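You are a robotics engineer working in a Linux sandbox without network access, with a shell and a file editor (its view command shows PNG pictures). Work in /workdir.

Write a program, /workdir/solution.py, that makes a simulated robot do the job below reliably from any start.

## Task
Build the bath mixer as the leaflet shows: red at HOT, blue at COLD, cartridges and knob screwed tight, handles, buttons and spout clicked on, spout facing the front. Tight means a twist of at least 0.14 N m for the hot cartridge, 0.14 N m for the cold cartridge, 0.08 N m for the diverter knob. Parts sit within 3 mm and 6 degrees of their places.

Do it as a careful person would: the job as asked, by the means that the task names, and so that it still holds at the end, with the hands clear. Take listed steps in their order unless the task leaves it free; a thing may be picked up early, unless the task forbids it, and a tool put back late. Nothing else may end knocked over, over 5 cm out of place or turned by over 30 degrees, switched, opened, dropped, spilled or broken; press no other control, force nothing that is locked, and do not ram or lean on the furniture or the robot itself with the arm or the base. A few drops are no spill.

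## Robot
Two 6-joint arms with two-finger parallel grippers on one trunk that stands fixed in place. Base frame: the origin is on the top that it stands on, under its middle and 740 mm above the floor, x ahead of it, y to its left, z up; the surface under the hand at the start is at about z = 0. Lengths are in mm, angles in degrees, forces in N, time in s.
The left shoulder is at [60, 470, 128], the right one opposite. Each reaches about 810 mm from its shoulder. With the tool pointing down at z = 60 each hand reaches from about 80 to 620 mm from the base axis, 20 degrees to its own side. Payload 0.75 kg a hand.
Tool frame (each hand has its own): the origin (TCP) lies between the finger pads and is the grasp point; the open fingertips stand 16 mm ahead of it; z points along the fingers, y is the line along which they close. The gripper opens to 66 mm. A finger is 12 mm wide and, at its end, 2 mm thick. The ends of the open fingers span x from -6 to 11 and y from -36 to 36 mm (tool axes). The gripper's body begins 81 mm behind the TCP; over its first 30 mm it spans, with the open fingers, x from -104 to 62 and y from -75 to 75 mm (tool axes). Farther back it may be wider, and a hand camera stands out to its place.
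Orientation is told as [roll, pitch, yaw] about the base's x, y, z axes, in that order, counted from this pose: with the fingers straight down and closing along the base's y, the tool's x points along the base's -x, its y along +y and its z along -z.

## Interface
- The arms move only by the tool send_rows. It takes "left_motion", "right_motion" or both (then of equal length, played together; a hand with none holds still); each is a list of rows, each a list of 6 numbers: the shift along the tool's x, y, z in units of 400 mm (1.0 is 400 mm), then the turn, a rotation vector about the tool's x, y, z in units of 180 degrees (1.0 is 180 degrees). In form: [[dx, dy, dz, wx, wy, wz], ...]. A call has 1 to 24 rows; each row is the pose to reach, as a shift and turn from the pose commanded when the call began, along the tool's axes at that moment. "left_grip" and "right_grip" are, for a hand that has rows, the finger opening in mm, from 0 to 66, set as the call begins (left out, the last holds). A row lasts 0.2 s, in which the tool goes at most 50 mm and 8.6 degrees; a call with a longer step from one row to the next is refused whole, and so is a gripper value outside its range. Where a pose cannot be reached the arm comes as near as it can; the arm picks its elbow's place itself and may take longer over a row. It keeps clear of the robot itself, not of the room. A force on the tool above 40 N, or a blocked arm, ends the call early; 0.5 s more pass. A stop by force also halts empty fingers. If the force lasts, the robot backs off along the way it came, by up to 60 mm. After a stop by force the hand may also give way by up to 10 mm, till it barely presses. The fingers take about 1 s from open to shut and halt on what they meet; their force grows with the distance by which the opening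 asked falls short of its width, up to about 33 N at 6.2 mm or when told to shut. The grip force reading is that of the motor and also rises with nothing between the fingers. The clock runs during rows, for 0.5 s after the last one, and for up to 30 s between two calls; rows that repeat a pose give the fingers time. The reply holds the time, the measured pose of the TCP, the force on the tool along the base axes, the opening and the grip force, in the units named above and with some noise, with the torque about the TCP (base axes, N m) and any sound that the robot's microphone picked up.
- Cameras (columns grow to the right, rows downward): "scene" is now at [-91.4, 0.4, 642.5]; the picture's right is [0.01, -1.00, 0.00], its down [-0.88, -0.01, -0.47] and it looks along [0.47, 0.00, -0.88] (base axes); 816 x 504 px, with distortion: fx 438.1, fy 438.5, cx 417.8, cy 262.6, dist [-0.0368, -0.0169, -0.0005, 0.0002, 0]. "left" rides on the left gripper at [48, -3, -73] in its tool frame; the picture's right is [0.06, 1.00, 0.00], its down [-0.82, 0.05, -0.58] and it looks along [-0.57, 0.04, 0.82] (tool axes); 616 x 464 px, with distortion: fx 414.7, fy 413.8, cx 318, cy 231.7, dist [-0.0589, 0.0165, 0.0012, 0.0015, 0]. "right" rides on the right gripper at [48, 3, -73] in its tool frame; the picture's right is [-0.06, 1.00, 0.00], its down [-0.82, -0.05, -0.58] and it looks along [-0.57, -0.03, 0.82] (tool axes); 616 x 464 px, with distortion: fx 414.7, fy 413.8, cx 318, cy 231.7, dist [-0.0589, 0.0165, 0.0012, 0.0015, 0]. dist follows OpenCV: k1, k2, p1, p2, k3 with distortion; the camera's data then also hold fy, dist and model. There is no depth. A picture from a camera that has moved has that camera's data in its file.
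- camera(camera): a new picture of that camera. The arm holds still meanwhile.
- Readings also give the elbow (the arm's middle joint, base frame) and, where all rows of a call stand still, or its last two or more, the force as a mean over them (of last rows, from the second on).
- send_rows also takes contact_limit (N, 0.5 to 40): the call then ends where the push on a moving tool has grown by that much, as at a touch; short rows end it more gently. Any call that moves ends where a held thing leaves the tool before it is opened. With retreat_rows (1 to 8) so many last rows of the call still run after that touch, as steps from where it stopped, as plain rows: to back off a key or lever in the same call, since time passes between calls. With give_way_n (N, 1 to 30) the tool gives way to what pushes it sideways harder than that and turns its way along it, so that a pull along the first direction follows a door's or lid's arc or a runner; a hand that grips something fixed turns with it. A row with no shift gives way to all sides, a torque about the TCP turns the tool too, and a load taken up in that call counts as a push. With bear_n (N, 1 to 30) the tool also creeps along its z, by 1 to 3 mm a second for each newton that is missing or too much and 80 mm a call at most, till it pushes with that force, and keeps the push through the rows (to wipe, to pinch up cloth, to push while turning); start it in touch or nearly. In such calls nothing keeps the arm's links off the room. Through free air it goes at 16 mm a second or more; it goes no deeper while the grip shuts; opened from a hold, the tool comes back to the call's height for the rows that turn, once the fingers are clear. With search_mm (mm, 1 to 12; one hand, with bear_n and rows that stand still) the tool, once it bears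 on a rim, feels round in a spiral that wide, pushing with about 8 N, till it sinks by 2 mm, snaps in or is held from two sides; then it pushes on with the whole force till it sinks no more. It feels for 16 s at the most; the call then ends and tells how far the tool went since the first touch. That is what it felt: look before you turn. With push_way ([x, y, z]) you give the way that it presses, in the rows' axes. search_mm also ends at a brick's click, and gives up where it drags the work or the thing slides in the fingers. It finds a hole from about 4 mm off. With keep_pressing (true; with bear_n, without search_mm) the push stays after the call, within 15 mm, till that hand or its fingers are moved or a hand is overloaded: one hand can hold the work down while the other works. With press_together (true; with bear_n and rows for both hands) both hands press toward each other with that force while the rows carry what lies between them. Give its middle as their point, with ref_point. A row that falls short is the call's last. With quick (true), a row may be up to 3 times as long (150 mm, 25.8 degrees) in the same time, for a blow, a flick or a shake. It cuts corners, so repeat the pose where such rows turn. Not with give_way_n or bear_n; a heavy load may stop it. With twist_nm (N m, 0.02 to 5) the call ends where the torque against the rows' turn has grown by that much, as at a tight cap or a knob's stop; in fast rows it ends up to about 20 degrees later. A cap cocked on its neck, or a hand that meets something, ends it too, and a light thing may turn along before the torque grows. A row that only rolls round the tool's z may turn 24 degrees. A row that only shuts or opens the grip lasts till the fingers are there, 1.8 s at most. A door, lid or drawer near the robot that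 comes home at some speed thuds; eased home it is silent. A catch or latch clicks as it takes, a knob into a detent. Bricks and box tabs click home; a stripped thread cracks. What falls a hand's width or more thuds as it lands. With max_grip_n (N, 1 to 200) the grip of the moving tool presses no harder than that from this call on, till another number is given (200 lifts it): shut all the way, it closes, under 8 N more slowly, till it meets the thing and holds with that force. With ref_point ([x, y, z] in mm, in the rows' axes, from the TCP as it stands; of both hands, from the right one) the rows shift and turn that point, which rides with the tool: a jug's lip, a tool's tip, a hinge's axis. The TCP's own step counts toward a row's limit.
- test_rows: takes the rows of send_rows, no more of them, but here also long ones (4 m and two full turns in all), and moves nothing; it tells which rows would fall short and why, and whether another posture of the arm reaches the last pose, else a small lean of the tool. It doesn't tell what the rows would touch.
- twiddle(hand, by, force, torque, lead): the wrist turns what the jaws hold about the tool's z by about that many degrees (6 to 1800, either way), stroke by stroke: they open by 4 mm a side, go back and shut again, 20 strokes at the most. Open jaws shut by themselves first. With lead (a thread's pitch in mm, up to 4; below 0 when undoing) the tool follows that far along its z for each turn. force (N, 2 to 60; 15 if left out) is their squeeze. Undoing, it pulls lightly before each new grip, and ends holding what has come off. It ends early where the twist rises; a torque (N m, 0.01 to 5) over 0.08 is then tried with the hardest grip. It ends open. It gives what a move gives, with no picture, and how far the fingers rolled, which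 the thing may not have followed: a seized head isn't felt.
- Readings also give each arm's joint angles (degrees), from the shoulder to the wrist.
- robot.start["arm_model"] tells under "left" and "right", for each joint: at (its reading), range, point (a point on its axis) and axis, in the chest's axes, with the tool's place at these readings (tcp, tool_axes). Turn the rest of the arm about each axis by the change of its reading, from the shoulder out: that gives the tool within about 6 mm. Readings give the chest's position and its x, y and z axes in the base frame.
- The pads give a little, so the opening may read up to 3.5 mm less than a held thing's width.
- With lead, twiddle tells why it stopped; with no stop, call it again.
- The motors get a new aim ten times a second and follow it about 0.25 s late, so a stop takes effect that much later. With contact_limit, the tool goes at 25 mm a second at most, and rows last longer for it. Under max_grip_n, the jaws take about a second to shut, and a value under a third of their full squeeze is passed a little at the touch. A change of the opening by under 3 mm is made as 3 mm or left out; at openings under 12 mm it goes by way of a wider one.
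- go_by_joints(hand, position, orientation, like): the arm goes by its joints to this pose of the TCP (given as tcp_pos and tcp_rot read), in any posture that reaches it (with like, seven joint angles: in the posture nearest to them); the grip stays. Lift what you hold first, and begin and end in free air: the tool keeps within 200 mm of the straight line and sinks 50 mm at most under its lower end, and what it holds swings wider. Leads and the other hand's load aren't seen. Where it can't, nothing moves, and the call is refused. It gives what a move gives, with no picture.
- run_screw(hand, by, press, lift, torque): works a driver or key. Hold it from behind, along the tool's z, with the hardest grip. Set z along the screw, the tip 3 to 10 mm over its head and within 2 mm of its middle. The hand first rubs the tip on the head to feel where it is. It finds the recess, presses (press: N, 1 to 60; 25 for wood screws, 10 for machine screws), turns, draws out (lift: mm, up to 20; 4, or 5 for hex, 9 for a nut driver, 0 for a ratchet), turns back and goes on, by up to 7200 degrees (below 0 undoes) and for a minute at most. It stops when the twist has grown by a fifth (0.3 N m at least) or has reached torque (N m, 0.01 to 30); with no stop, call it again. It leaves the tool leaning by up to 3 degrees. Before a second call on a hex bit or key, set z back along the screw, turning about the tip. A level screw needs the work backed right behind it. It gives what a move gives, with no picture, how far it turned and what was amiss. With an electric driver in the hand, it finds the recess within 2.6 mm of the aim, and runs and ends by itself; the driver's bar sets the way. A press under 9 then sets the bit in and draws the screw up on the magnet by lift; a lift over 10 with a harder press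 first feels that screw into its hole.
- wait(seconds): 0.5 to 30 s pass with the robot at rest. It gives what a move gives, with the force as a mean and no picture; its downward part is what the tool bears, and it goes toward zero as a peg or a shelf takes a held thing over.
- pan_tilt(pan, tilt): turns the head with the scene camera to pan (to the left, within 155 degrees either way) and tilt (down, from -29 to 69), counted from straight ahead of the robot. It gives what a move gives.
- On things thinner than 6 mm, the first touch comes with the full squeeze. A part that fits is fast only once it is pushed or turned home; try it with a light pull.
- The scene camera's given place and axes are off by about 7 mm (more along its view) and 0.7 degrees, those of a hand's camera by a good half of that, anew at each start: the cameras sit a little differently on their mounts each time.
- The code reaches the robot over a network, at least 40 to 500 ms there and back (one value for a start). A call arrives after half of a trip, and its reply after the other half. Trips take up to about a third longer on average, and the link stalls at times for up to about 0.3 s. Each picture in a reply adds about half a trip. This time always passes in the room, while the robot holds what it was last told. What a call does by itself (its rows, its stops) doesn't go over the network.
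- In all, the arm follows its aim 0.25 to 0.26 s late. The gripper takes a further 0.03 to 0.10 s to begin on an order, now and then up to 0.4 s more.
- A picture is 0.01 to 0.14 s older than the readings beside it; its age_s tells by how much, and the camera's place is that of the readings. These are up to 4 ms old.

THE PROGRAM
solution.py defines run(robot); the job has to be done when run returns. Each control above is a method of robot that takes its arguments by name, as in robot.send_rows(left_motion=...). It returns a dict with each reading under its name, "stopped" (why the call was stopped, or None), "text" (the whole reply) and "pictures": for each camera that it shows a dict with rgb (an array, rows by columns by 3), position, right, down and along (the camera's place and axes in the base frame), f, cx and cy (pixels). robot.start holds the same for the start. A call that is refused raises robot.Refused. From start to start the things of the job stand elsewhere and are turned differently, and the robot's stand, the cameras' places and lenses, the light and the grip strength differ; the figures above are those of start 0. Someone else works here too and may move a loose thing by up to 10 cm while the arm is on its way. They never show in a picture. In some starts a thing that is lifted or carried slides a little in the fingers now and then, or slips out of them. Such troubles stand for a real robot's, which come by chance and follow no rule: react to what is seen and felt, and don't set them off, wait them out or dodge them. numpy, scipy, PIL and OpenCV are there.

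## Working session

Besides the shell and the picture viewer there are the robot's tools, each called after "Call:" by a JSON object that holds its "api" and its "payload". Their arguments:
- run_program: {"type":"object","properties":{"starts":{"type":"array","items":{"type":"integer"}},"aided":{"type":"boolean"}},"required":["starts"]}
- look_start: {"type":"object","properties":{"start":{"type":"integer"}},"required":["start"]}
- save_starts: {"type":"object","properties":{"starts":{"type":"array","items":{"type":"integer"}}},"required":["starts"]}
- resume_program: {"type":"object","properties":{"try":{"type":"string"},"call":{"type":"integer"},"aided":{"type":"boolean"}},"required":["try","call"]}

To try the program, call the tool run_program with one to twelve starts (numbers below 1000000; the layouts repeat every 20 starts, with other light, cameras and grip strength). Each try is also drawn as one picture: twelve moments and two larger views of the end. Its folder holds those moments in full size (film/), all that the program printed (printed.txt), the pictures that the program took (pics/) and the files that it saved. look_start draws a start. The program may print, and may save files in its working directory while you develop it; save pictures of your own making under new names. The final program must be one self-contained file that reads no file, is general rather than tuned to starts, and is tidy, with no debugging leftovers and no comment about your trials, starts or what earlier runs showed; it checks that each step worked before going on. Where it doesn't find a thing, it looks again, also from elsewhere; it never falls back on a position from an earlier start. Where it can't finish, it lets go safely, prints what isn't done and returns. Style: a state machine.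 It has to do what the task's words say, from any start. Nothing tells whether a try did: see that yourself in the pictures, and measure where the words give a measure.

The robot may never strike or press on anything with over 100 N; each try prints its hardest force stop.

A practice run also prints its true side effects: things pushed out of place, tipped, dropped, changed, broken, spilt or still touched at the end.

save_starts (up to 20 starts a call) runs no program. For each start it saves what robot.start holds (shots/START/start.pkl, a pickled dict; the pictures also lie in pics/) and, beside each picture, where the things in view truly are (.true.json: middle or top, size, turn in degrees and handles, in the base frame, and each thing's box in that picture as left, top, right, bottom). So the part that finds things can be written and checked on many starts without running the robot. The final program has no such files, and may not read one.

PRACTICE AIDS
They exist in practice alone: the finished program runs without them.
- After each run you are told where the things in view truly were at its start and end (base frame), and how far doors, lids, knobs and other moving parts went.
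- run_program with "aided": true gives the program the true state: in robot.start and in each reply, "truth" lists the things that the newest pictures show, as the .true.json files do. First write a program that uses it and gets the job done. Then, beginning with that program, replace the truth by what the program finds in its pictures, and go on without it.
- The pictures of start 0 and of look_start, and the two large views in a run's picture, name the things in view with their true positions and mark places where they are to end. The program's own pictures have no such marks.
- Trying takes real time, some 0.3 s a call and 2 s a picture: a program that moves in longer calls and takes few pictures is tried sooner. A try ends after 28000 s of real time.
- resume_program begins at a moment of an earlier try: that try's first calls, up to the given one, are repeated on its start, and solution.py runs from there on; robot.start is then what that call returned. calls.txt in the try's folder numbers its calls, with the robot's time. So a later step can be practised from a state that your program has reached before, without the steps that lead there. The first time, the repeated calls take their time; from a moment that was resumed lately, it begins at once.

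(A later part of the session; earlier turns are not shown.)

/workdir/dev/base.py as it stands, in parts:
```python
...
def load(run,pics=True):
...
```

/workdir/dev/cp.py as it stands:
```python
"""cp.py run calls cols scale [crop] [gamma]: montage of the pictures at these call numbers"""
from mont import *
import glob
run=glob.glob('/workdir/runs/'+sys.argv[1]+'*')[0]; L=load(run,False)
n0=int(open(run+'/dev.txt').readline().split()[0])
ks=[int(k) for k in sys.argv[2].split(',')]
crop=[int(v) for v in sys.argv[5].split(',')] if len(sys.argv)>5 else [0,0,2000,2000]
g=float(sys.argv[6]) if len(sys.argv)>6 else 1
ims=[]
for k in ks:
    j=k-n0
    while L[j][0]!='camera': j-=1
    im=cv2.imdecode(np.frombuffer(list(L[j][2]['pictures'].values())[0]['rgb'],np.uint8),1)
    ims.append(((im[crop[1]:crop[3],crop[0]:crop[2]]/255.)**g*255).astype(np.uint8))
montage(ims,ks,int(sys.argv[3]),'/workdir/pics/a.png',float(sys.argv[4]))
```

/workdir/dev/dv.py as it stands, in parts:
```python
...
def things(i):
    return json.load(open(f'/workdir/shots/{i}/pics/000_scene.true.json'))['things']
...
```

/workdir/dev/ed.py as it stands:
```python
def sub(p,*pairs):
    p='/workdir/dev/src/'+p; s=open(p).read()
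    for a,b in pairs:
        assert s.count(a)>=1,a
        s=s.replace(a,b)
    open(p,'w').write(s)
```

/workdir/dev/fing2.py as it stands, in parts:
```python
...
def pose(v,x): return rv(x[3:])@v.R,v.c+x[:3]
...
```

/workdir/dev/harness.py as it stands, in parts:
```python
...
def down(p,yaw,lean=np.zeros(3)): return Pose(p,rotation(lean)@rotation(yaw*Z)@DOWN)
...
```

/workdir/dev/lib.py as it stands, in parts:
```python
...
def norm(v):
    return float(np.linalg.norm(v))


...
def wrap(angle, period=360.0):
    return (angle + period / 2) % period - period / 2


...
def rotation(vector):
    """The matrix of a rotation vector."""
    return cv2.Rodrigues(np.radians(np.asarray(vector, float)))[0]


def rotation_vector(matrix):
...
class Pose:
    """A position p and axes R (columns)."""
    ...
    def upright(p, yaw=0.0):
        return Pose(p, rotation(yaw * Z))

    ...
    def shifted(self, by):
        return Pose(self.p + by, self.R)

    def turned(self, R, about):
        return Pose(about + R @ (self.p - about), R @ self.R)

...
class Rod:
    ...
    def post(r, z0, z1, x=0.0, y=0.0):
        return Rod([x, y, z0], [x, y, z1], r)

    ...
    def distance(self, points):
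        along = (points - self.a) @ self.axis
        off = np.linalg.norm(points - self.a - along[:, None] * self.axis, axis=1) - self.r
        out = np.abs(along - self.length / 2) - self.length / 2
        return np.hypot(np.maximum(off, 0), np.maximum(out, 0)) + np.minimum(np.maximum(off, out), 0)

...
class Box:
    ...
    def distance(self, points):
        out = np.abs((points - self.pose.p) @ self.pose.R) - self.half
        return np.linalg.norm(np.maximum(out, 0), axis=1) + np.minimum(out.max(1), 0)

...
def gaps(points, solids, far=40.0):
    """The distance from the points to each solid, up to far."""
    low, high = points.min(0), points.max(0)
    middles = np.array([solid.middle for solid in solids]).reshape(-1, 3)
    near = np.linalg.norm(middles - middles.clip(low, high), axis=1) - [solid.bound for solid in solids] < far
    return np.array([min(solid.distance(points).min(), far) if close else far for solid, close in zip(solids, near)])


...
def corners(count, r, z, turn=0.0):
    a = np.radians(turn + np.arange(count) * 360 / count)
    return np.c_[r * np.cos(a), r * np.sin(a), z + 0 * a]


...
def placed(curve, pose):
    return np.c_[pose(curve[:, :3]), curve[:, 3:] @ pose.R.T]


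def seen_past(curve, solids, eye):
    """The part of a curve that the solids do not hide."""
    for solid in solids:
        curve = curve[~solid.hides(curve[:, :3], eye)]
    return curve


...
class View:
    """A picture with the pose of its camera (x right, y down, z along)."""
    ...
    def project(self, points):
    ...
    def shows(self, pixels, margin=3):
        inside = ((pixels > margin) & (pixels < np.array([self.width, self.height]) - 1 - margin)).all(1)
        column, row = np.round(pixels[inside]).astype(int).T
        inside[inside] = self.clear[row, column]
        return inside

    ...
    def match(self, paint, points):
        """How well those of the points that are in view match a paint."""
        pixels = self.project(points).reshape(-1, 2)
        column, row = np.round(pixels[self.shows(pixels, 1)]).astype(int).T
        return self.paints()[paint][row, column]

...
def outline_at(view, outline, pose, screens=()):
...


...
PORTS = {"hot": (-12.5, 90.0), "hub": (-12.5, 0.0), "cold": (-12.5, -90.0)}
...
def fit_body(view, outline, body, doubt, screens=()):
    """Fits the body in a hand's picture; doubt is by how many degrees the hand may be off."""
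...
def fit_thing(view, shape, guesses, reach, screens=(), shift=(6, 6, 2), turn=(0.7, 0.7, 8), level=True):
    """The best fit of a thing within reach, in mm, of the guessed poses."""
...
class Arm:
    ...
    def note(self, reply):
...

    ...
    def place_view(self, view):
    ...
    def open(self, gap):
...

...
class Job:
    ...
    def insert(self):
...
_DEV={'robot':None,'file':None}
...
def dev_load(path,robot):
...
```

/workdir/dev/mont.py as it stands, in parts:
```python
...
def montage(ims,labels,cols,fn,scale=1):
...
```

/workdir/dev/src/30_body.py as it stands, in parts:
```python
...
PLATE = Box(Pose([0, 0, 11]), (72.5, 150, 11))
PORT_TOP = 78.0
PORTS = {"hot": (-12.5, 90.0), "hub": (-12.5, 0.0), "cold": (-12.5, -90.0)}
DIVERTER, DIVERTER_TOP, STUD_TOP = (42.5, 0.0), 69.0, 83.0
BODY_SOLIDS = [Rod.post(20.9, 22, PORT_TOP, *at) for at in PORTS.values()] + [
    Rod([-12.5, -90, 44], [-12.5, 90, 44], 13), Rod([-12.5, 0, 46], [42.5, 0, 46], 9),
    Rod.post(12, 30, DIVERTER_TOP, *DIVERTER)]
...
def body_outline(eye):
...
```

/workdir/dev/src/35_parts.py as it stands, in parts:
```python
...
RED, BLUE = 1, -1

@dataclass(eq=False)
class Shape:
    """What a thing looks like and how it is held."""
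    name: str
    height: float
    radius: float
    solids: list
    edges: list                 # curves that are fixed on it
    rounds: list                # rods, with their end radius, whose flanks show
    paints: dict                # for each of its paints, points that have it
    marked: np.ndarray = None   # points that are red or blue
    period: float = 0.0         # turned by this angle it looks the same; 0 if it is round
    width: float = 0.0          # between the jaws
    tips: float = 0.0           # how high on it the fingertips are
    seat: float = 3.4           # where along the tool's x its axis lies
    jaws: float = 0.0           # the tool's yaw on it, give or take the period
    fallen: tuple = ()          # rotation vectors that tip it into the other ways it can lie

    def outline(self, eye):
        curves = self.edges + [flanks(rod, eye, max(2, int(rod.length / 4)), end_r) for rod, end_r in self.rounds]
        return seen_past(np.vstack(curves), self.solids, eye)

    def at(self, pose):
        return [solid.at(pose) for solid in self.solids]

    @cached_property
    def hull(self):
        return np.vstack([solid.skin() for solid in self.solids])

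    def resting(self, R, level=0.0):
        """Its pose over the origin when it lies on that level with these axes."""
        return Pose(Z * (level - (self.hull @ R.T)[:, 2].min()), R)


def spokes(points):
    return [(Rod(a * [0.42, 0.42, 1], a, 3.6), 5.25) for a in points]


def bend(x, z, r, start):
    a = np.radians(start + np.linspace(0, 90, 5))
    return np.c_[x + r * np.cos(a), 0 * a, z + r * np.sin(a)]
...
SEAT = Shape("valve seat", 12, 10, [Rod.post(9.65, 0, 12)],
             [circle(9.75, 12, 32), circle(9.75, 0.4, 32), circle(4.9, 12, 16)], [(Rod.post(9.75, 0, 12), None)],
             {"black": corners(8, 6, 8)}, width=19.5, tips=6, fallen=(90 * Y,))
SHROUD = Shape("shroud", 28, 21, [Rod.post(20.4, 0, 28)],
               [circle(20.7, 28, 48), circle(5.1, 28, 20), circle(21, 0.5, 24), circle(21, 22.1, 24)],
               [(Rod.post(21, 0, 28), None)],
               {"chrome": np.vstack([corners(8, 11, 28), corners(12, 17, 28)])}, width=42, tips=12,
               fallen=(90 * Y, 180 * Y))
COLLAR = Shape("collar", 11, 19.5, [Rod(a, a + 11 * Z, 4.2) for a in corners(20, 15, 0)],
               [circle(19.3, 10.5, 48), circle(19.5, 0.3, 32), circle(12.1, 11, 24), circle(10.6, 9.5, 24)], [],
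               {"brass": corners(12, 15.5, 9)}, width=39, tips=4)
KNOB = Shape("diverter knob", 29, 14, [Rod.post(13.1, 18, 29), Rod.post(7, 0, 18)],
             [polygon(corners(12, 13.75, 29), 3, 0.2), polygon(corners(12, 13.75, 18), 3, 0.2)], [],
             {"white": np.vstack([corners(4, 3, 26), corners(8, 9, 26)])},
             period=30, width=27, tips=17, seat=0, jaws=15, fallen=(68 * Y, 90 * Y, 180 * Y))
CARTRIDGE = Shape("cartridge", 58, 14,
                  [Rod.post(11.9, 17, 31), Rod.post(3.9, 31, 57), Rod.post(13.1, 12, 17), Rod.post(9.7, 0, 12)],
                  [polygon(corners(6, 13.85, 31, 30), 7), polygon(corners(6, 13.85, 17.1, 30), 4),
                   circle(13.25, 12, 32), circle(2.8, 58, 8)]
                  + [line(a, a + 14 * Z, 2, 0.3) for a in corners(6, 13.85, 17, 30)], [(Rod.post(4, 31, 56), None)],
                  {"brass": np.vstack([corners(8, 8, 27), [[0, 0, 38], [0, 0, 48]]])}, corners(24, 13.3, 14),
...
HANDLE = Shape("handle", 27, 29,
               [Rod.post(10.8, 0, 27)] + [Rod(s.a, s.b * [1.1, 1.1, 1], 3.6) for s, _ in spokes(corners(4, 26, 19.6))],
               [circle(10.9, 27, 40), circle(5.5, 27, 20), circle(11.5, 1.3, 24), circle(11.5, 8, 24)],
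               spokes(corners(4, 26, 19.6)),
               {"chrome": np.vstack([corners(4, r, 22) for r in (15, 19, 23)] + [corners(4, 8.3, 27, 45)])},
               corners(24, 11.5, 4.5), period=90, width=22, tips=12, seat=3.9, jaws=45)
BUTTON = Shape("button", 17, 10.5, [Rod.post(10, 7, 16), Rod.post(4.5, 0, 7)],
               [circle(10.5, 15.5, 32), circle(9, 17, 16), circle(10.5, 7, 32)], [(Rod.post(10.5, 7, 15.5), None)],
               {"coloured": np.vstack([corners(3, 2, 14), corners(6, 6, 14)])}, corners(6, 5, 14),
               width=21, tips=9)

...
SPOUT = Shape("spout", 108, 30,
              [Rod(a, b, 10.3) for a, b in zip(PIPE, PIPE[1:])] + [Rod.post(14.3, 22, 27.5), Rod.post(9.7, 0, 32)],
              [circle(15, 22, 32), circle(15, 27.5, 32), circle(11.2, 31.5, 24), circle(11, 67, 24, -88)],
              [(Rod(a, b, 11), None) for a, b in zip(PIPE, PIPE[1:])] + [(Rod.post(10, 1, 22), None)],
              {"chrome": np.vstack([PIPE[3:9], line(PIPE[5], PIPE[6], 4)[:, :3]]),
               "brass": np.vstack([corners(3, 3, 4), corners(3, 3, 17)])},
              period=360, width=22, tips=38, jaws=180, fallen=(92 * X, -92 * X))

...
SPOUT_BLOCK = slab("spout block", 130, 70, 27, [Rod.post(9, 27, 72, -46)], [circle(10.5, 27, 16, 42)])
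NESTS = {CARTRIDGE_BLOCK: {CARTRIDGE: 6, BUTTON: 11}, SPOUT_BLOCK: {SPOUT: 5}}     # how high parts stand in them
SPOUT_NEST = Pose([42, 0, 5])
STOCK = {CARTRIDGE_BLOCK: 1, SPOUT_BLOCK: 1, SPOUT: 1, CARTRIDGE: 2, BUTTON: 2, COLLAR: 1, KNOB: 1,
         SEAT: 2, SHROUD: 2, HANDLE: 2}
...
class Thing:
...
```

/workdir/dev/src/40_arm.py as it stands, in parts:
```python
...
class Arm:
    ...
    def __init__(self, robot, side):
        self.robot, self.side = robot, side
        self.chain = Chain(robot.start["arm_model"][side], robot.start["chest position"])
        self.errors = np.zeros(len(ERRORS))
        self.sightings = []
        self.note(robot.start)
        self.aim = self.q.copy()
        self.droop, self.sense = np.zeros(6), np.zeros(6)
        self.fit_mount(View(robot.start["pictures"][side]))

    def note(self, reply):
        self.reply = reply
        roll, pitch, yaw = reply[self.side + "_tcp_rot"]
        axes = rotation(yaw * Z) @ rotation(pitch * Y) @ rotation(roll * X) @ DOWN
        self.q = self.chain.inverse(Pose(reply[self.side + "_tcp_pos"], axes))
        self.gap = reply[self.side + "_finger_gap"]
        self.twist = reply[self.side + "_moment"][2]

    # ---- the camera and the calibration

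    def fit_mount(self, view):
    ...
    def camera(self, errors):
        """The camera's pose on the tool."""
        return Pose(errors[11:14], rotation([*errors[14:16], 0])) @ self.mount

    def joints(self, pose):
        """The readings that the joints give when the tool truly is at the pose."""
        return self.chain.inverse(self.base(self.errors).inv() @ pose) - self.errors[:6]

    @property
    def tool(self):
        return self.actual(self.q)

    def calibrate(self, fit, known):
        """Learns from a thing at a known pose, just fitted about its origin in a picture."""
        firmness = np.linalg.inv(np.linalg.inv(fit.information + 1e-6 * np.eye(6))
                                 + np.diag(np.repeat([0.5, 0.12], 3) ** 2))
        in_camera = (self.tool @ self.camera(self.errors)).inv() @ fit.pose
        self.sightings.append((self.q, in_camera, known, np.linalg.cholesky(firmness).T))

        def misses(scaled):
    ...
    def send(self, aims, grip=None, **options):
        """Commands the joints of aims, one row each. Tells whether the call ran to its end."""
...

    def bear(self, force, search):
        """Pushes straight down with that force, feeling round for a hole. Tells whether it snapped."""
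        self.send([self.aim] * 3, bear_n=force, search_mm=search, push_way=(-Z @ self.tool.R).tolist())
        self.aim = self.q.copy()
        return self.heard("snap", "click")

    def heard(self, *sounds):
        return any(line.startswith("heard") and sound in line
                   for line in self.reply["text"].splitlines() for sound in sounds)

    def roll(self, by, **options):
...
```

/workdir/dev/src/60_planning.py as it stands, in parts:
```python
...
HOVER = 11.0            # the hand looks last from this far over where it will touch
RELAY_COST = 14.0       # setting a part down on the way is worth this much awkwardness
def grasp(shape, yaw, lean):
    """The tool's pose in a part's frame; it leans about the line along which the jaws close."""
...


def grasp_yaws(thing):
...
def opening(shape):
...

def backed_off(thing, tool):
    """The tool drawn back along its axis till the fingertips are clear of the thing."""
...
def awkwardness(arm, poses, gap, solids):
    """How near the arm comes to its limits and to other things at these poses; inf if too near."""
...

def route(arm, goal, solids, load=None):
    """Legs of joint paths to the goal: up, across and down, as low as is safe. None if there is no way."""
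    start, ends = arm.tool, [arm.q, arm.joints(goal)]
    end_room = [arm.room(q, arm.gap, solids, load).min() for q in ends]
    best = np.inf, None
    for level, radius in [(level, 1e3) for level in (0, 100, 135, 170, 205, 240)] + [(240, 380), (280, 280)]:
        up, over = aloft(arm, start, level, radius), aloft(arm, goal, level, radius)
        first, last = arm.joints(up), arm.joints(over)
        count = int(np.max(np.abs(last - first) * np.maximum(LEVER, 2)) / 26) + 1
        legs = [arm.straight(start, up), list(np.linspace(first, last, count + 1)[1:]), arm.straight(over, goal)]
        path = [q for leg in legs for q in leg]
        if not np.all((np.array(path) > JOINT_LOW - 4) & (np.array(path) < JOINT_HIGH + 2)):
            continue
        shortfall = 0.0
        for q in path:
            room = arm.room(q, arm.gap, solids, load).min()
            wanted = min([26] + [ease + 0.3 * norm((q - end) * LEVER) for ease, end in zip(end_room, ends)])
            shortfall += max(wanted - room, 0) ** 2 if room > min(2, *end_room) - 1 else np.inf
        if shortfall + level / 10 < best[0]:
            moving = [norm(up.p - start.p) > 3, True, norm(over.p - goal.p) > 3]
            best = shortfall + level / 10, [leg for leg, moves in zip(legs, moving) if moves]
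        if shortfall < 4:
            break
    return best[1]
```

```bash
cd /workdir/dev; python3 - <<'EOF'
from dv import *
for i in (1,5,7):
    for t in things(i):
        if any(k in t['name'] for k in('bath','block','leaflet')): print(i,t['name'],np.round(t.get('centre',t.get('middle'))),t.get('size'),{k:v for k,v in t.items() if k not in('name','centre','size','box','middle')})
ims=[cv2.imread(f'/workdir/shots/{i}/pics/000_scene.png')[:,:,::-1] for i in (1,5,7)]
montage(ims,[1,5,7],2,'/workdir/pics/a.png',0.9)
EOF
cat t20.py
```

```text
1 bath spout [ 400. -443.   13.] [30.0, 114.0, 113.0] {'yaw': 38.0, 'tilt': 93, 'foot_top_z': [-5.0, 32.0]}
1 bath mixer body [370. -50.  42.] [300.0, 145.0, 83.0] {'yaw': -90.0, 'tilt': 0, 'foot_top_z': [0.0, 83.0]}
1 cartridge block [400. 273.   9.] [200.0, 60.0, 18.0] {'yaw': -89.0, 'tilt': 0, 'foot_top_z': [0.0, 18.0]}
1 spout block [ 428. -320.   36.] [70.0, 130.0, 72.0] {'yaw': -90.0, 'tilt': 0, 'foot_top_z': [0.0, 73.0]}
5 bath spout [ 448. -222.   13.] [30.0, 114.0, 113.0] {'yaw': 94.0, 'tilt': 93, 'foot_top_z': [-5.0, 32.0]}
5 cartridge block [369. 411.   9.] [200.0, 60.0, 18.0] {'yaw': -91.0, 'tilt': 0, 'foot_top_z': [0.0, 18.0]}
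5 spout block [ 403. -172.   36.] [70.0, 130.0, 72.0] {'yaw': -69.0, 'tilt': 0, 'foot_top_z': [0.0, 73.0]}
5 bath mixer body [320.  50.  42.] [300.0, 145.0, 83.0] {'yaw': -90.0, 'tilt': 0, 'foot_top_z': [0.0, 83.0]}
7 bath spout [ 458. -449.   13.] [30.0, 114.0, 113.0] {'yaw': 48.0, 'tilt': 93, 'foot_top_z': [-5.0, 32.0]}
7 bath mixer body [ 370. -100.   42.] [300.0, 145.0, 83.0] {'yaw': -90.0, 'tilt': 0, 'foot_top_z': [0.0, 83.0]}
7 cartridge block [406. 194.   9.] [200.0, 60.0, 18.0] {'yaw': -92.0, 'tilt': 0, 'foot_top_z': [0.0, 18.0]}
7 spout block [ 458. -376.   36.] [70.0, 130.0, 72.0] {'yaw': -122.0, 'tilt': 0, 'foot_top_z': [0.0, 73.0]}
from t17 import *
import lib
def true_table(i):
    st=pickle.load(open(f'/workdir/shots/{i}/start.pkl','rb')); arms=[Arm(Fake(st),h) for h in('left','right')]
    v=scene(i); T0=table_of(v); T=Table([a.chain.shoulder for a in arms]); T.leaflet=T0.leaflet
    T.body=Pose([round((T0.body.p[0]-20)/50)*50+20,round(T0.body.p[1]/50)*50,0])
    for t in alltrue(i):
        sh=kind(t)
        if sh is None: continue
        p=Pose.upright([*t['centre'][:2],t['foot_top_z'][0]],t['yaw'])
        if sh in (SPOUT,SPOUT_BLOCK): p=Pose.upright(p.p,t['yaw']+90)
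        if sh is SPOUT:
            p=p@Pose([42,0,0])
            if t['tilt']>20: p=[x for x in T0.loose if x.shape is SPOUT][0].pose
        if sh is CARTRIDGE: p=p@Pose.upright([0,0,0],30)
        T.loose.append(Thing(sh,p,colour=1 if 'hot' in t['name'] else -1 if 'cold' in t['name'] else 0))
    for sh in NESTS:
        if T.missing(sh): T.loose+=[x for x in T0.loose if x.shape is sh]
    return arms,T
if __name__=='__main__':
  for i in map(int,sys.argv[1:]):
    arms,T=true_table(i); P=Planner(T,arms); out=[]; t0=time.time()
    for step in leaflet_steps():
        C=[t for t in T.loose if t.shape is step.shape and t.colour in(0,step.colour)]
        if not C: out.append('??'); continue
        th=max(C,key=lambda t:t.pose.p[1]*np.sign(step.at[1])); o=step.name.split()[-1][:3]+':'
        for k in range(4):
            pl=P.mounting(step,th)
            if pl is None: o+='NONE'; break
            ln=angle_between(pl.grip.R[:,2],-Z); o+=f"{pl.arm.side[0].upper()}{pl.cost:.0f}"+(f"^{ln:.0f}" if ln>1 else '')
            if pl.final: break
            th.pose=pl.target; th.moves+=1; o+='>'
        T.loose.remove(th); T.mounted[step]=Thing(step.shape,Pose.upright([*step.at,step.home])); out.append(o)
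    print(i,T.body.p[:2],' '.join(out),'%.0fs'%(time.time()-t0),flush=True)
```

View /workdir/pics/a.png

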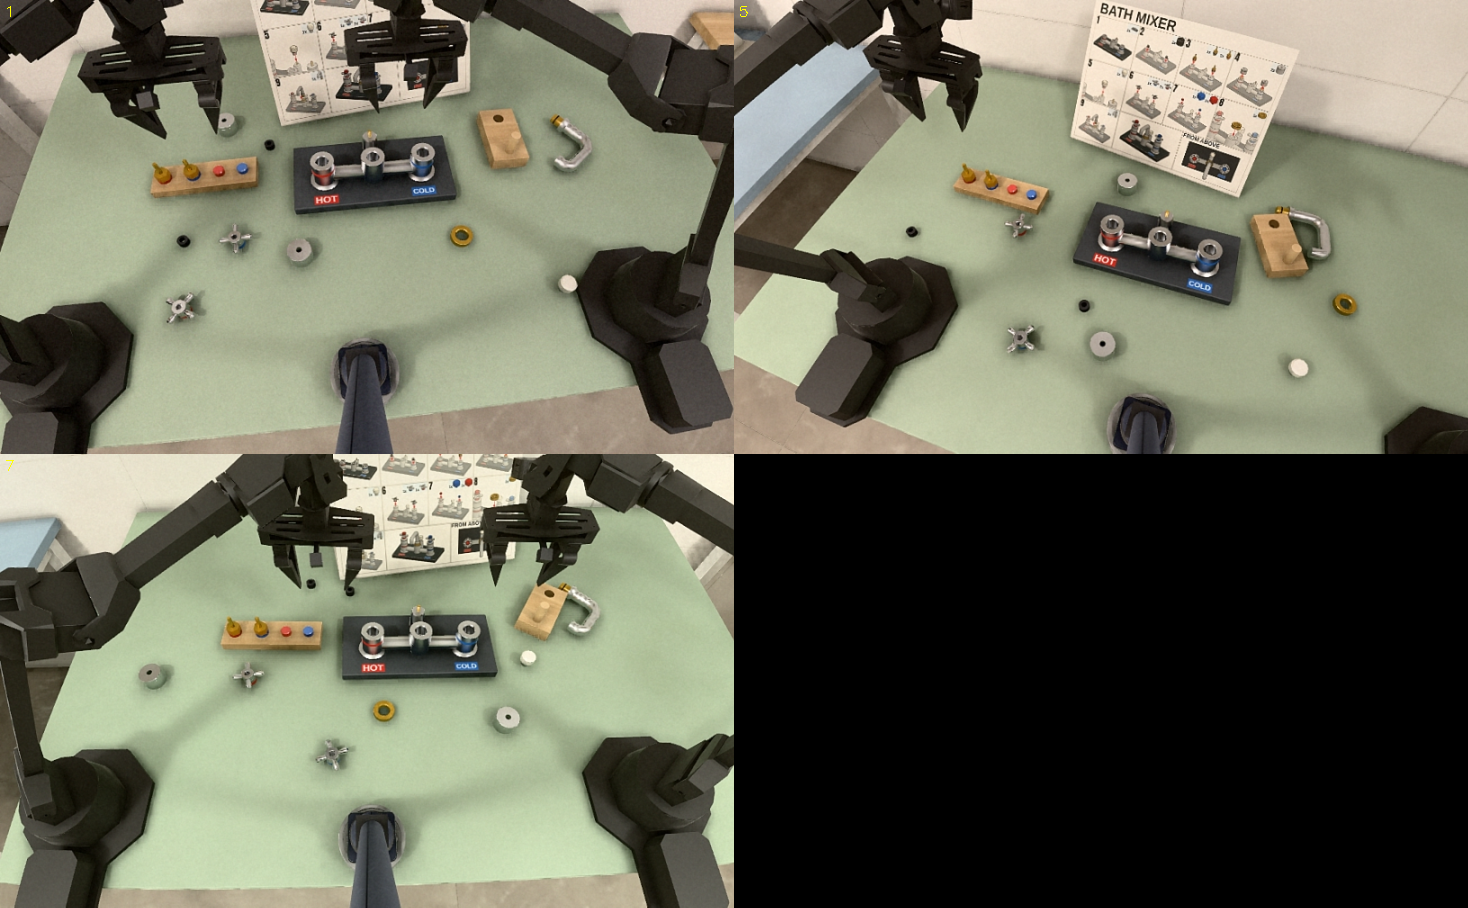

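```bash
cd /workdir/dev; python3 cp.py 020 45,101,38,91,125,215 3 1.0 130,20,500,330 0.6
```

```text
(no output)
```

View /workdir/pics/a.png

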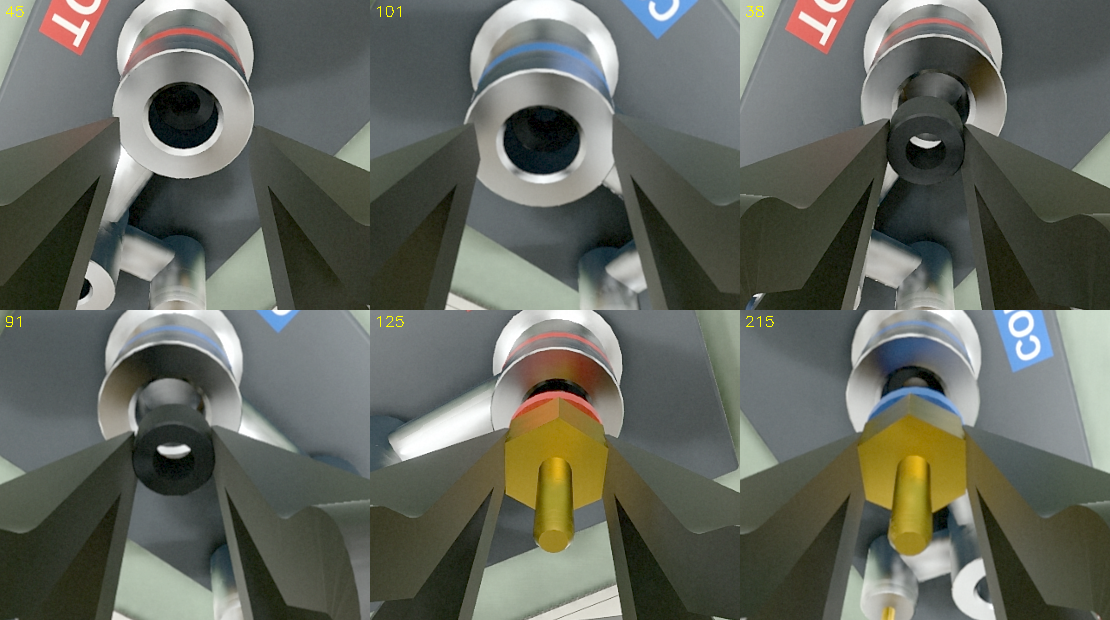

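```bash
cd /workdir/dev; cat > t22.py <<'EOF'
from dv import *
import lib
lib._DEV['file']=open('/dev/null','w')
run='/workdir/runs/020_start13'; L=load(run)
job,_=dev_load(run+'/ck/45_CHOOSE.ck',None)
body=job.table.body
for k in (9,11,16,18,45,101,125,215):
    n,kw,r,t=L[k]; a=[x for x in job.arms if x.side==kw['camera']][0]; a.note(r); v=View(r['pictures'][a.side]); a.place_view(v)
    f=fit_body(v,body_outline,body,2); out=[]
    for name,at in PORTS.items():
        P=f.pose(np.vstack([corners(6,3,76.5),corners(12,7,76.5)])+[*at,0]); px=v.project(P); px=px[v.shows(px)]
        if len(px)<10: continue
        c,rw=np.round(px).astype(int).T; lum=v.smooth[rw,c].mean(1)
        out.append('%s black %.2f lum %s'%(name,v.match('black',P).mean(),np.percentile(lum,[10,50,90]).round()))
    print(k,'%.2f'%f.support,v.table.round(),*out)
EOF
python3 t22.py
```

```text
Traceback (most recent call last):
  File "/workdir/dev/t22.py", line 8, in <module>
    n,kw,r,t=L[k]; a=[x for x in job.arms if x.side==kw['camera']][0]; a.note(r); v=View(r['pictures'][a.side]); a.place_view(v)
                                                                       ~~~~~~^^^
  File "/workdir/dev/lib.py", line 835, in note
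    roll, pitch, yaw = reply[self.side + "_tcp_rot"]
                       ~~~~~^^^^^^^^^^^^^^^^^^^^^^^^
KeyError: 'left_tcp_rot'
```

```bash
cd /workdir/dev; cat >> dv.py <<'EOF'
def hand_view(L,job,k,n0=0):
    """the hand picture at call k with the arm's state then"""
    j=k-n0
    while L[j][0]!='camera': j-=1
    a=[x for x in job.arms if x.side==L[j][1]['camera']][0]; i=j
    while 'left_tcp_pos' not in L[i][2]: i-=1
    a.note(L[i][2]); v=View(L[j][2]['pictures'][a.side]); a.place_view(v); return a,v
EOF
sed -i 's/n,kw,r,t=L\[k\]; a=.*/a,v=hand_view(L,job,k)/' t22.py; python3 t22.py
```

```text
9 0.90 [145. 162. 137.] hot black 0.03 lum [56. 79. 94.] hub black 0.07 lum [ 49.  79. 148.] cold black 0.38 lum [20. 51. 83.]
11 0.85 [148. 166. 141.] hot black 0.27 lum [ 25.  68. 100.] hub black 0.94 lum [ 1.  8. 30.] cold black 1.00 lum [ 1.  3. 23.]
16 0.80 [144. 164. 140.] hot black 0.07 lum [ 46.  88. 160.] hub black 0.15 lum [40. 64. 89.]
18 0.77 [161. 182. 158.] hot black 0.96 lum [ 1. 13. 30.] hub black 0.70 lum [10. 34. 79.] cold black 0.13 lum [ 48.  86. 149.]
45 0.89 [138. 154. 130.] hot black 1.00 lum [ 0.  3. 10.]
101 0.80 [138. 157. 134.] cold black 1.00 lum [1. 4. 7.]
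125 0.65 [116. 130. 108.] hot black 0.00 lum [ 62.  69. 103.]
215 0.69 [164. 185. 159.] cold black 0.22 lum [18. 58. 75.]
```

```bash
cd /workdir/dev; cp -r src src_old2; cat > src/50_table.py <<'EOF'
# ---------------------------------------------------------------- what is known of the table

TOP = Box(Pose([300, 0, -50]), (1000, 1000, 50))
POLE = [Rod.post(58, 0, 60), Rod([0, 0, 0], [-130, 0, 620], 36)]
LEAST_SCORE = 0.3


class Table:
    """The body with what is mounted on it, the loose things, and what stands in the way."""

    def __init__(self, shoulders):
        self.fixtures = POLE + [Rod.post(r, 0, top, *shoulder[:2]) for shoulder in shoulders
                                for r, top in ((105, 22), (64, 85), (52, 165))]
        self.leaflet = []
        self.body = Pose()
        self.mounted = {}           # by step, with poses in the body's frame
        self.loose = []
        self.carried = []
        self.refuted = []           # sightings that a closer look did not bear out
        self.spilt = False          # a part has fallen; it may lie anywhere and any way up

    def assembly(self):
        solids = [PLATE] + BODY_SOLIDS + [solid for thing in self.mounted.values() for solid in thing.solids]
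        return [solid.at(self.body) for solid in solids]

    def assembly_outline(self, eye):
        things = list(self.mounted.values())
        curves = [seen_past(body_outline(eye), [solid for thing in things for solid in thing.solids], eye)]
        for thing in things:
            others = BODY_SOLIDS + [solid for other in things if other is not thing for solid in other.solids]
            curves.append(seen_past(placed(thing.shape.outline(thing.pose.inv()(eye)), thing.pose), others, eye))
        return np.vstack(curves)

    def solids(self, without=None):
        return ([TOP] + self.fixtures + self.leaflet + self.assembly()
                + [solid for thing in self.loose if thing is not without for solid in thing.solids])

    def all_of(self, *shapes):
        return [thing for thing in self.loose if thing.shape in shapes]

    def missing(self, shape):
        known = self.loose + self.carried + list(self.mounted.values())
        return STOCK[shape] - sum(thing.shape is shape for thing in known)

    def levels(self, shape, points):
        """The level that a shape would rest on at these points; nan where it cannot be."""
        points = points * [1, 1, 0] + 5 * Z
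        levels = np.where((points[:, 0] > -60) & (points[:, 0] < 720) & (np.abs(points[:, 1]) < 600), 0.0, np.nan)
        for solid in self.fixtures + self.leaflet:
            levels[solid.distance(points) < 2] = np.nan
        levels[PLATE.at(self.body).distance(points) < 0] = PLATE_TOP if self.spilt else np.nan
        for block in self.all_of(*NESTS):
            levels[block.solids[0].distance(points) < 0] = NESTS[block.shape].get(shape, np.nan)
        return levels

    def sight(self, view, shape, fallen=False):
        """All that might be a thing of this shape in the picture."""
        screens = self.fixtures + self.leaflet + self.assembly() + view.screens
        if shape not in NESTS:
            screens = screens + [block.solids[0] for block in self.all_of(*NESTS)]
        if shape is SPOUT and not fallen:
            nests = [block.pose @ Pose.upright([0, 0, 0], end) @ SPOUT_NEST
                     for block in self.all_of(SPOUT_BLOCK) for end in (0, 180)]
            return [fit_thing(view, shape, [nest], 14, screens, turn=(1, 1, 4)) for nest in nests]
        lies = [rotation(vector) for vector in shape.fallen] if fallen else [np.eye(3)]
        return [thing for paint in shape.paints if lies
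                for thing in spot(view, shape, paint, lies, lambda points: self.levels(shape, points), screens)]

    def admit(self, sighted):
        """Takes the best of the sighted things into the stock, as far as they are missing."""
        for thing in sorted(sighted, key=lambda thing: -thing.score):
            others = [solid for other in self.loose if thing.shape not in NESTS.get(other.shape, ())
                      for solid in other.solids] + self.assembly()[1:]
            refuted = any(old.shape is thing.shape and norm(old.middle - thing.middle) < 12 for old in self.refuted)
            if (thing.score > LEAST_SCORE and self.missing(thing.shape) > 0 and not refuted
                    and np.all(gaps(thing.pose(thing.shape.hull), others) > -4)):
                self.loose.append(thing)

    def survey(self, view, shapes=tuple(STOCK)):
        """Adds the missing things that the picture shows: blocks first, upright before fallen."""
        parts = [shape for shape in shapes if shape not in NESTS]
        rounds = [(parts, [False, True])] if self.spilt else [(parts, [False]), (parts, [True])]
        for kinds, ways in [(NESTS, [False])] + rounds:
            self.admit([thing for shape in kinds if self.missing(shape) > 0
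                        for fallen in ways for thing in self.sight(view, shape, fallen)])

    def confirm(self, view):
        """Forgets the things whose places the picture shows to be empty."""
        for thing in list(self.loose):
            screens = self.solids(thing)[1:] + view.screens
            whole = outline_at(view, thing.shape.outline, thing.pose)
            shown = view.shows(view.project(seen_past(whole, screens, view.eye)[:, :3]))
            if shown.sum() > 0.7 * len(whole) and fit_thing(view, thing.shape, [thing.pose], 8, screens).score < 0.2:
                self.loose.remove(thing)

    def update(self, view, thing, reach):
        """Finds a thing within reach of its place in a hand's picture. Tells whether it is there."""
        shape, pose = thing.shape, thing.pose
        span = 4 if reach < 10 else 10 if shape.period in (0, 90, 180, 360) else shape.period / 2
        turns = np.linspace(-span, span, 2 * int(span / 6) + 1) if shape.period or pose.tilt > 20 else [0]
        guesses = [pose.turned(rotation(turn * Z), thing.middle) for turn in (turns if len(turns) > 1 else [0])]
        guesses = [guess.shifted(up * Z) for guess in guesses for up in (-3, 0, 3)]
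        nested = NESTS.get(shape, ())
        screens = self.assembly() + view.screens + [solid for other in self.loose if other is not thing
                                                    and other.shape not in nested for solid in other.solids]
        seen = fit_thing(view, shape, guesses, reach, screens, (6, 6, 3))
        #D dev('seen', seen.pose.p - pose.p, wrap(seen.pose.yaw - pose.yaw), seen.support, seen.score, seen.redness)
        if seen.support < 0.45 or seen.score < 0.2:
            return False
        thing.pose = Pose.upright(seen.pose.p, seen.pose.yaw) if pose.tilt < 10 else seen.pose
        thing.note_colour(seen.redness)
        return True
EOF
cat > src/55_steps.py <<'EOF'
# ---------------------------------------------------------------- the steps of the leaflet

@dataclass(eq=False)
class Step:
    """One part to mount. The heights are those of the part's foot."""
    name: str
    shape: Shape
    at: tuple               # its axis in the body's frame
    over: float             # the highest thing that it has to pass over
    entry: float            # here it meets its hole or its stem
    rest: float             # this far the hand lowers it without force
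    home: float             # here it ends
    colour: int = 0
    twist: float = 0.0      # screwed this tight, in N m; well over what is asked, as the reading is rough
    pitch: float = 0.0
    clicks: bool = False


def pair(shape, *heights, marked=False, **fastening):
    return [Step(f"{port} {shape.name}", shape, PORTS[port], *heights, colour * marked, **fastening)
            for port, colour in (("hot", RED), ("cold", BLUE))]


LEAFLET = (pair(SEAT, 78, 78, 72.5, 53)
           + pair(CARTRIDGE, 78, 78, 72, 66, marked=True, twist=0.25, pitch=2)
           + pair(SHROUD, 124, 99, 79, 78)
           + [Step("diverter knob", KNOB, DIVERTER, 83, 83, 76, 69.5, twist=0.13, pitch=1)]
           + pair(HANDLE, 124, 124, 110, 108.3, marked=True, clicks=True)
           + pair(BUTTON, 135.5, 135.5, 130, 128.5, marked=True, clicks=True)
           + [Step("collar", COLLAR, PORTS["hub"], 78, 78, 78, 78),
              Step("spout", SPOUT, PORTS["hub"], 89, 89, 70, 67, clicks=True)])

# A spout that lies on its side is first stood up in its block; this step is in the block's frame.
NESTING = Step("spout into its block", SPOUT, tuple(SPOUT_NEST.p[:2]), 27, 27, 6, 5)
EOF
python3 - <<'EOF'
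import sys; sys.path.insert(0,'/workdir/dev')
from ed import sub
sub('30_body.py',("PORT_TOP = 78.0","PLATE_TOP, PORT_TOP = 22.0, 78.0"))
sub('35_parts.py',
("    fallen: tuple = ()  ","    crown: tuple = ()           # the opening and the height at which fingertips can push it down\n    fallen: tuple = ()  "),
("width=42, tips=12,\n               fallen","width=42, tips=12,\n               crown=(22, 28), fallen"),
("seat=3.9, jaws=45)","seat=3.9, jaws=45, crown=(13, 27))"),
("width=21, tips=9)","width=21, tips=9, crown=(6, 17))"),
("jaws=180, fallen","jaws=180, crown=(24, 29), fallen"),
("""    @property
    def solids(self):
        return self.shape.at(self.pose)
""","""    def note_colour(self, redness):
        self.redness = redness
        if abs(redness) > 0.1:
            self.colour = RED if redness > 0 else BLUE

    @property
    def solids(self):
        return self.shape.at(self.pose)
"""))
sub('40_arm.py',
("        self.sightings = []\n","        self.sightings = []\n        self.sounds = \"\"\n"),
("""        self.twist = reply[self.side + "_moment"][2]
""","""        self.twist = reply[self.side + "_moment"][2]
        self.push = reply[self.side + "_wrist_force"][2]
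        self.sounds += "".join(line for line in reply.get("text", "").splitlines() if line.startswith("heard"))
"""),
('''    def bear(self, force, search):
        """Pushes straight down with that force, feeling round for a hole. Tells whether it snapped."""
        self.send([self.aim] * 3, bear_n=force, search_mm=search, push_way=(-Z @ self.tool.R).tolist())
        self.aim = self.q.copy()
        return self.heard("snap", "click")

    def heard(self, *sounds):
        return any(line.startswith("heard") and sound in line
                   for line in self.reply["text"].splitlines() for sound in sounds)
''','''    def seek(self):
        """Pushes lightly straight down, feeling round for a hole."""
        self.send([self.aim] * 3, bear_n=10, search_mm=4, push_way=(-Z @ self.tool.R).tolist())
        self.aim = self.q.copy()
'''))
s=open('src/60_planning.py').read()
a=s.index('@dataclass\nclass Plan:'); b=s.index('def route(')
s=s[:a]+'''@dataclass
class Plan:
    """How to move a thing: grip is the tool in its frame, target its pose when it is down."""
    arm: Arm
    thing: Thing
    grip: Pose
    target: Pose
    cost: float
    step: Step = None       # none if it only goes to another place on the table


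def cheapest(plans):
    return min((plan for plan in plans if plan and plan.cost < np.inf), key=lambda plan: plan.cost, default=None)


class Planner:
    """Chooses the arm, the grip and the way for moving one thing."""

    def __init__(self, table, arms):
        self.table, self.arms = table, arms

    def lift(self, thing):
        """How far a thing has to go straight up before it is free."""
        return 12 + (thing.shape.tips if thing.pose(thing.shape.hull)[:, 2].min() > 3 else 0)

    def pick_cost(self, arm, thing, grip):
        tool = thing.pose @ grip
        poses = [tool, backed_off(thing, tool), tool.shifted(self.lift(thing) * Z)]
        return awkwardness(arm, poses, opening(thing.shape), self.table.solids(thing) + thing.solids)

    def put_cost(self, arm, thing, grip, target, rise):
        tool, there = target.shifted(1.5 * Z) @ grip, Thing(thing.shape, target)
        poses = [tool, backed_off(there, tool), tool.shifted(rise * Z)]
        return awkwardness(arm, poses, thing.shape.width + 14, self.table.solids(thing))

    def best_pick(self, arm, thing, lean):
        grips = [grasp(thing.shape, yaw, lean) for yaw in grasp_yaws(thing)]
        return min(((self.pick_cost(arm, thing, grip), grip) for grip in grips), key=lambda pair: pair[0])

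    def fitting(self, arm, thing, grip, step, cost=0.0):
        """The best of the equal ways in which a part in this grip can go onto the body."""
        plans = []
        for yaw in np.arange(0, 360, thing.shape.period if step.clicks and thing.shape.period else 20):
            target = self.table.body @ Pose.upright([*step.at, step.rest], yaw)
            put = self.put_cost(arm, thing, grip, target, step.over + HOVER - step.rest)
            if step.twist:
                put += max(arm.joints(target @ grip)[5] + 20, 0) / 30
            plans.append(Plan(arm, thing, grip, target, cost + put, step))
        return cheapest(plans)

    def finishes(self, step, thing, picked):
        """The best plan to mount a part, either picked where it is or as if it stood at hand."""
        shape, best = thing.shape, None
        for lean in (0, -4, 4, -8, 8, -12, 12):
            price = abs(lean) * (2.0 if step.twist or shape is HANDLE else 0.7)
            for arm in self.arms:
                pick, grip = self.best_pick(arm, thing, lean) if picked else (0, grasp(shape, shape.jaws, lean))
                if price + pick < (best.cost if best else np.inf):
                    best = cheapest([best, self.fitting(arm, thing, grip, step, price + pick)])
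        return best

    def mounting(self, step, thing):
        """The plan that brings a part onto the body or, failing that, to a better place."""
        finish = self.finishes(step, thing, False)
        direct = self.finishes(step, thing, True) if thing.pose.tilt < 10 else None
        if not finish or direct and direct.cost < finish.cost + RELAY_COST * (1 + 2 * thing.moves):
            return direct
        tilt = 0 if thing.pose.tilt < 20 else thing.pose.tilt
        for lean in sorted(np.arange(-100, 101, 5), key=lambda lean: abs(abs(lean) - tilt / 2))[:15]:
            picks = [(arm, *self.best_pick(arm, thing, lean)) for arm in self.arms]
            relay = cheapest(self.relay(arm, thing, grip, finish, cost) for arm, cost, grip in picks if cost < np.inf)
            if relay:
                return relay
        return direct

    def relay(self, arm, thing, grip, finish=None, cost=0.0):
        """Stands a part in this grip where the arm of the finishing plan can take it."""
        if thing.shape is SPOUT:
            return self.nesting(arm, thing, grip, cost)
        spots = [spot for spot in self.free_spots(thing, finish.target.p * [1, 1, 0] if finish else thing.pose.p)
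                 if all(norm((spot - a.chain.shoulder)[:2]) < 545 for a in (arm, finish.arm if finish else arm))]
        best = None
        for rank, spot in enumerate(spots[:12]):
            price = cost + rank / 2 + (self.handiness(finish, spot) if finish else 0)
            targets = [Pose.upright(spot, yaw) for yaw in np.arange(0, 360, 30) if price < np.inf]
            best = cheapest([best] + [Plan(arm, thing, grip, target, price + self.put_cost(arm, thing, grip, target, 20))
                                      for target in targets])
            if best and best.cost < cost + 10:
                break
        return best

    def nesting(self, arm, thing, grip, cost):
        """Stands the spout in its block, if possible with its outlet on the post."""
        plans = []
        for block in self.table.all_of(SPOUT_BLOCK):
            others = self.table.solids(block)[1:] if thing in self.table.carried else self.table.assembly()
            for yaw in np.arange(-180, 180, 15):
                target = block.pose @ Pose.upright([*NESTING.at, NESTING.rest], yaw)
                if gaps(target(SPOUT.hull), others).min() > 15:
                    put = self.put_cost(arm, thing, grip, target, NESTING.over + HOVER) + 8 * (yaw != 0)
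                    plans.append(Plan(arm, thing, grip, target, cost + put, NESTING))
        return cheapest(plans)

    def free_spots(self, thing, near):
        """Places on the table with room for a thing and a hand, those on its way first."""
        spots = np.mgrid[110:520:20, -400:401:20, 10:11].reshape(3, -1).T.astype(float)
        room = np.min([solid.distance(spots) for solid in self.table.solids(thing)[1:]], axis=0) - thing.shape.radius
        spots, room = spots[room > 22] * [1, 1, 0], room[room > 22]
        way = np.linalg.norm(spots - thing.pose.p, axis=1) / 2 + np.linalg.norm(spots - near, axis=1)
        return spots[np.argsort(way + 4 * np.maximum(50 - room, 0))]

    def handiness(self, finish, spot):
        """What it would cost to pick the thing from that spot for the finishing plan."""
        thing, lean = finish.thing, rotation_vector(finish.grip.R.T @ grasp(SEAT, finish.thing.shape.jaws, 0).R)[1]
        before, thing.pose = thing.pose, Pose.upright(spot)
        cost = self.best_pick(finish.arm, thing, -lean)[0]
        thing.pose = before
        return cost


'''+s[b:]
open('src/60_planning.py','w').write(s)
EOF
```

```text
(no output)
```

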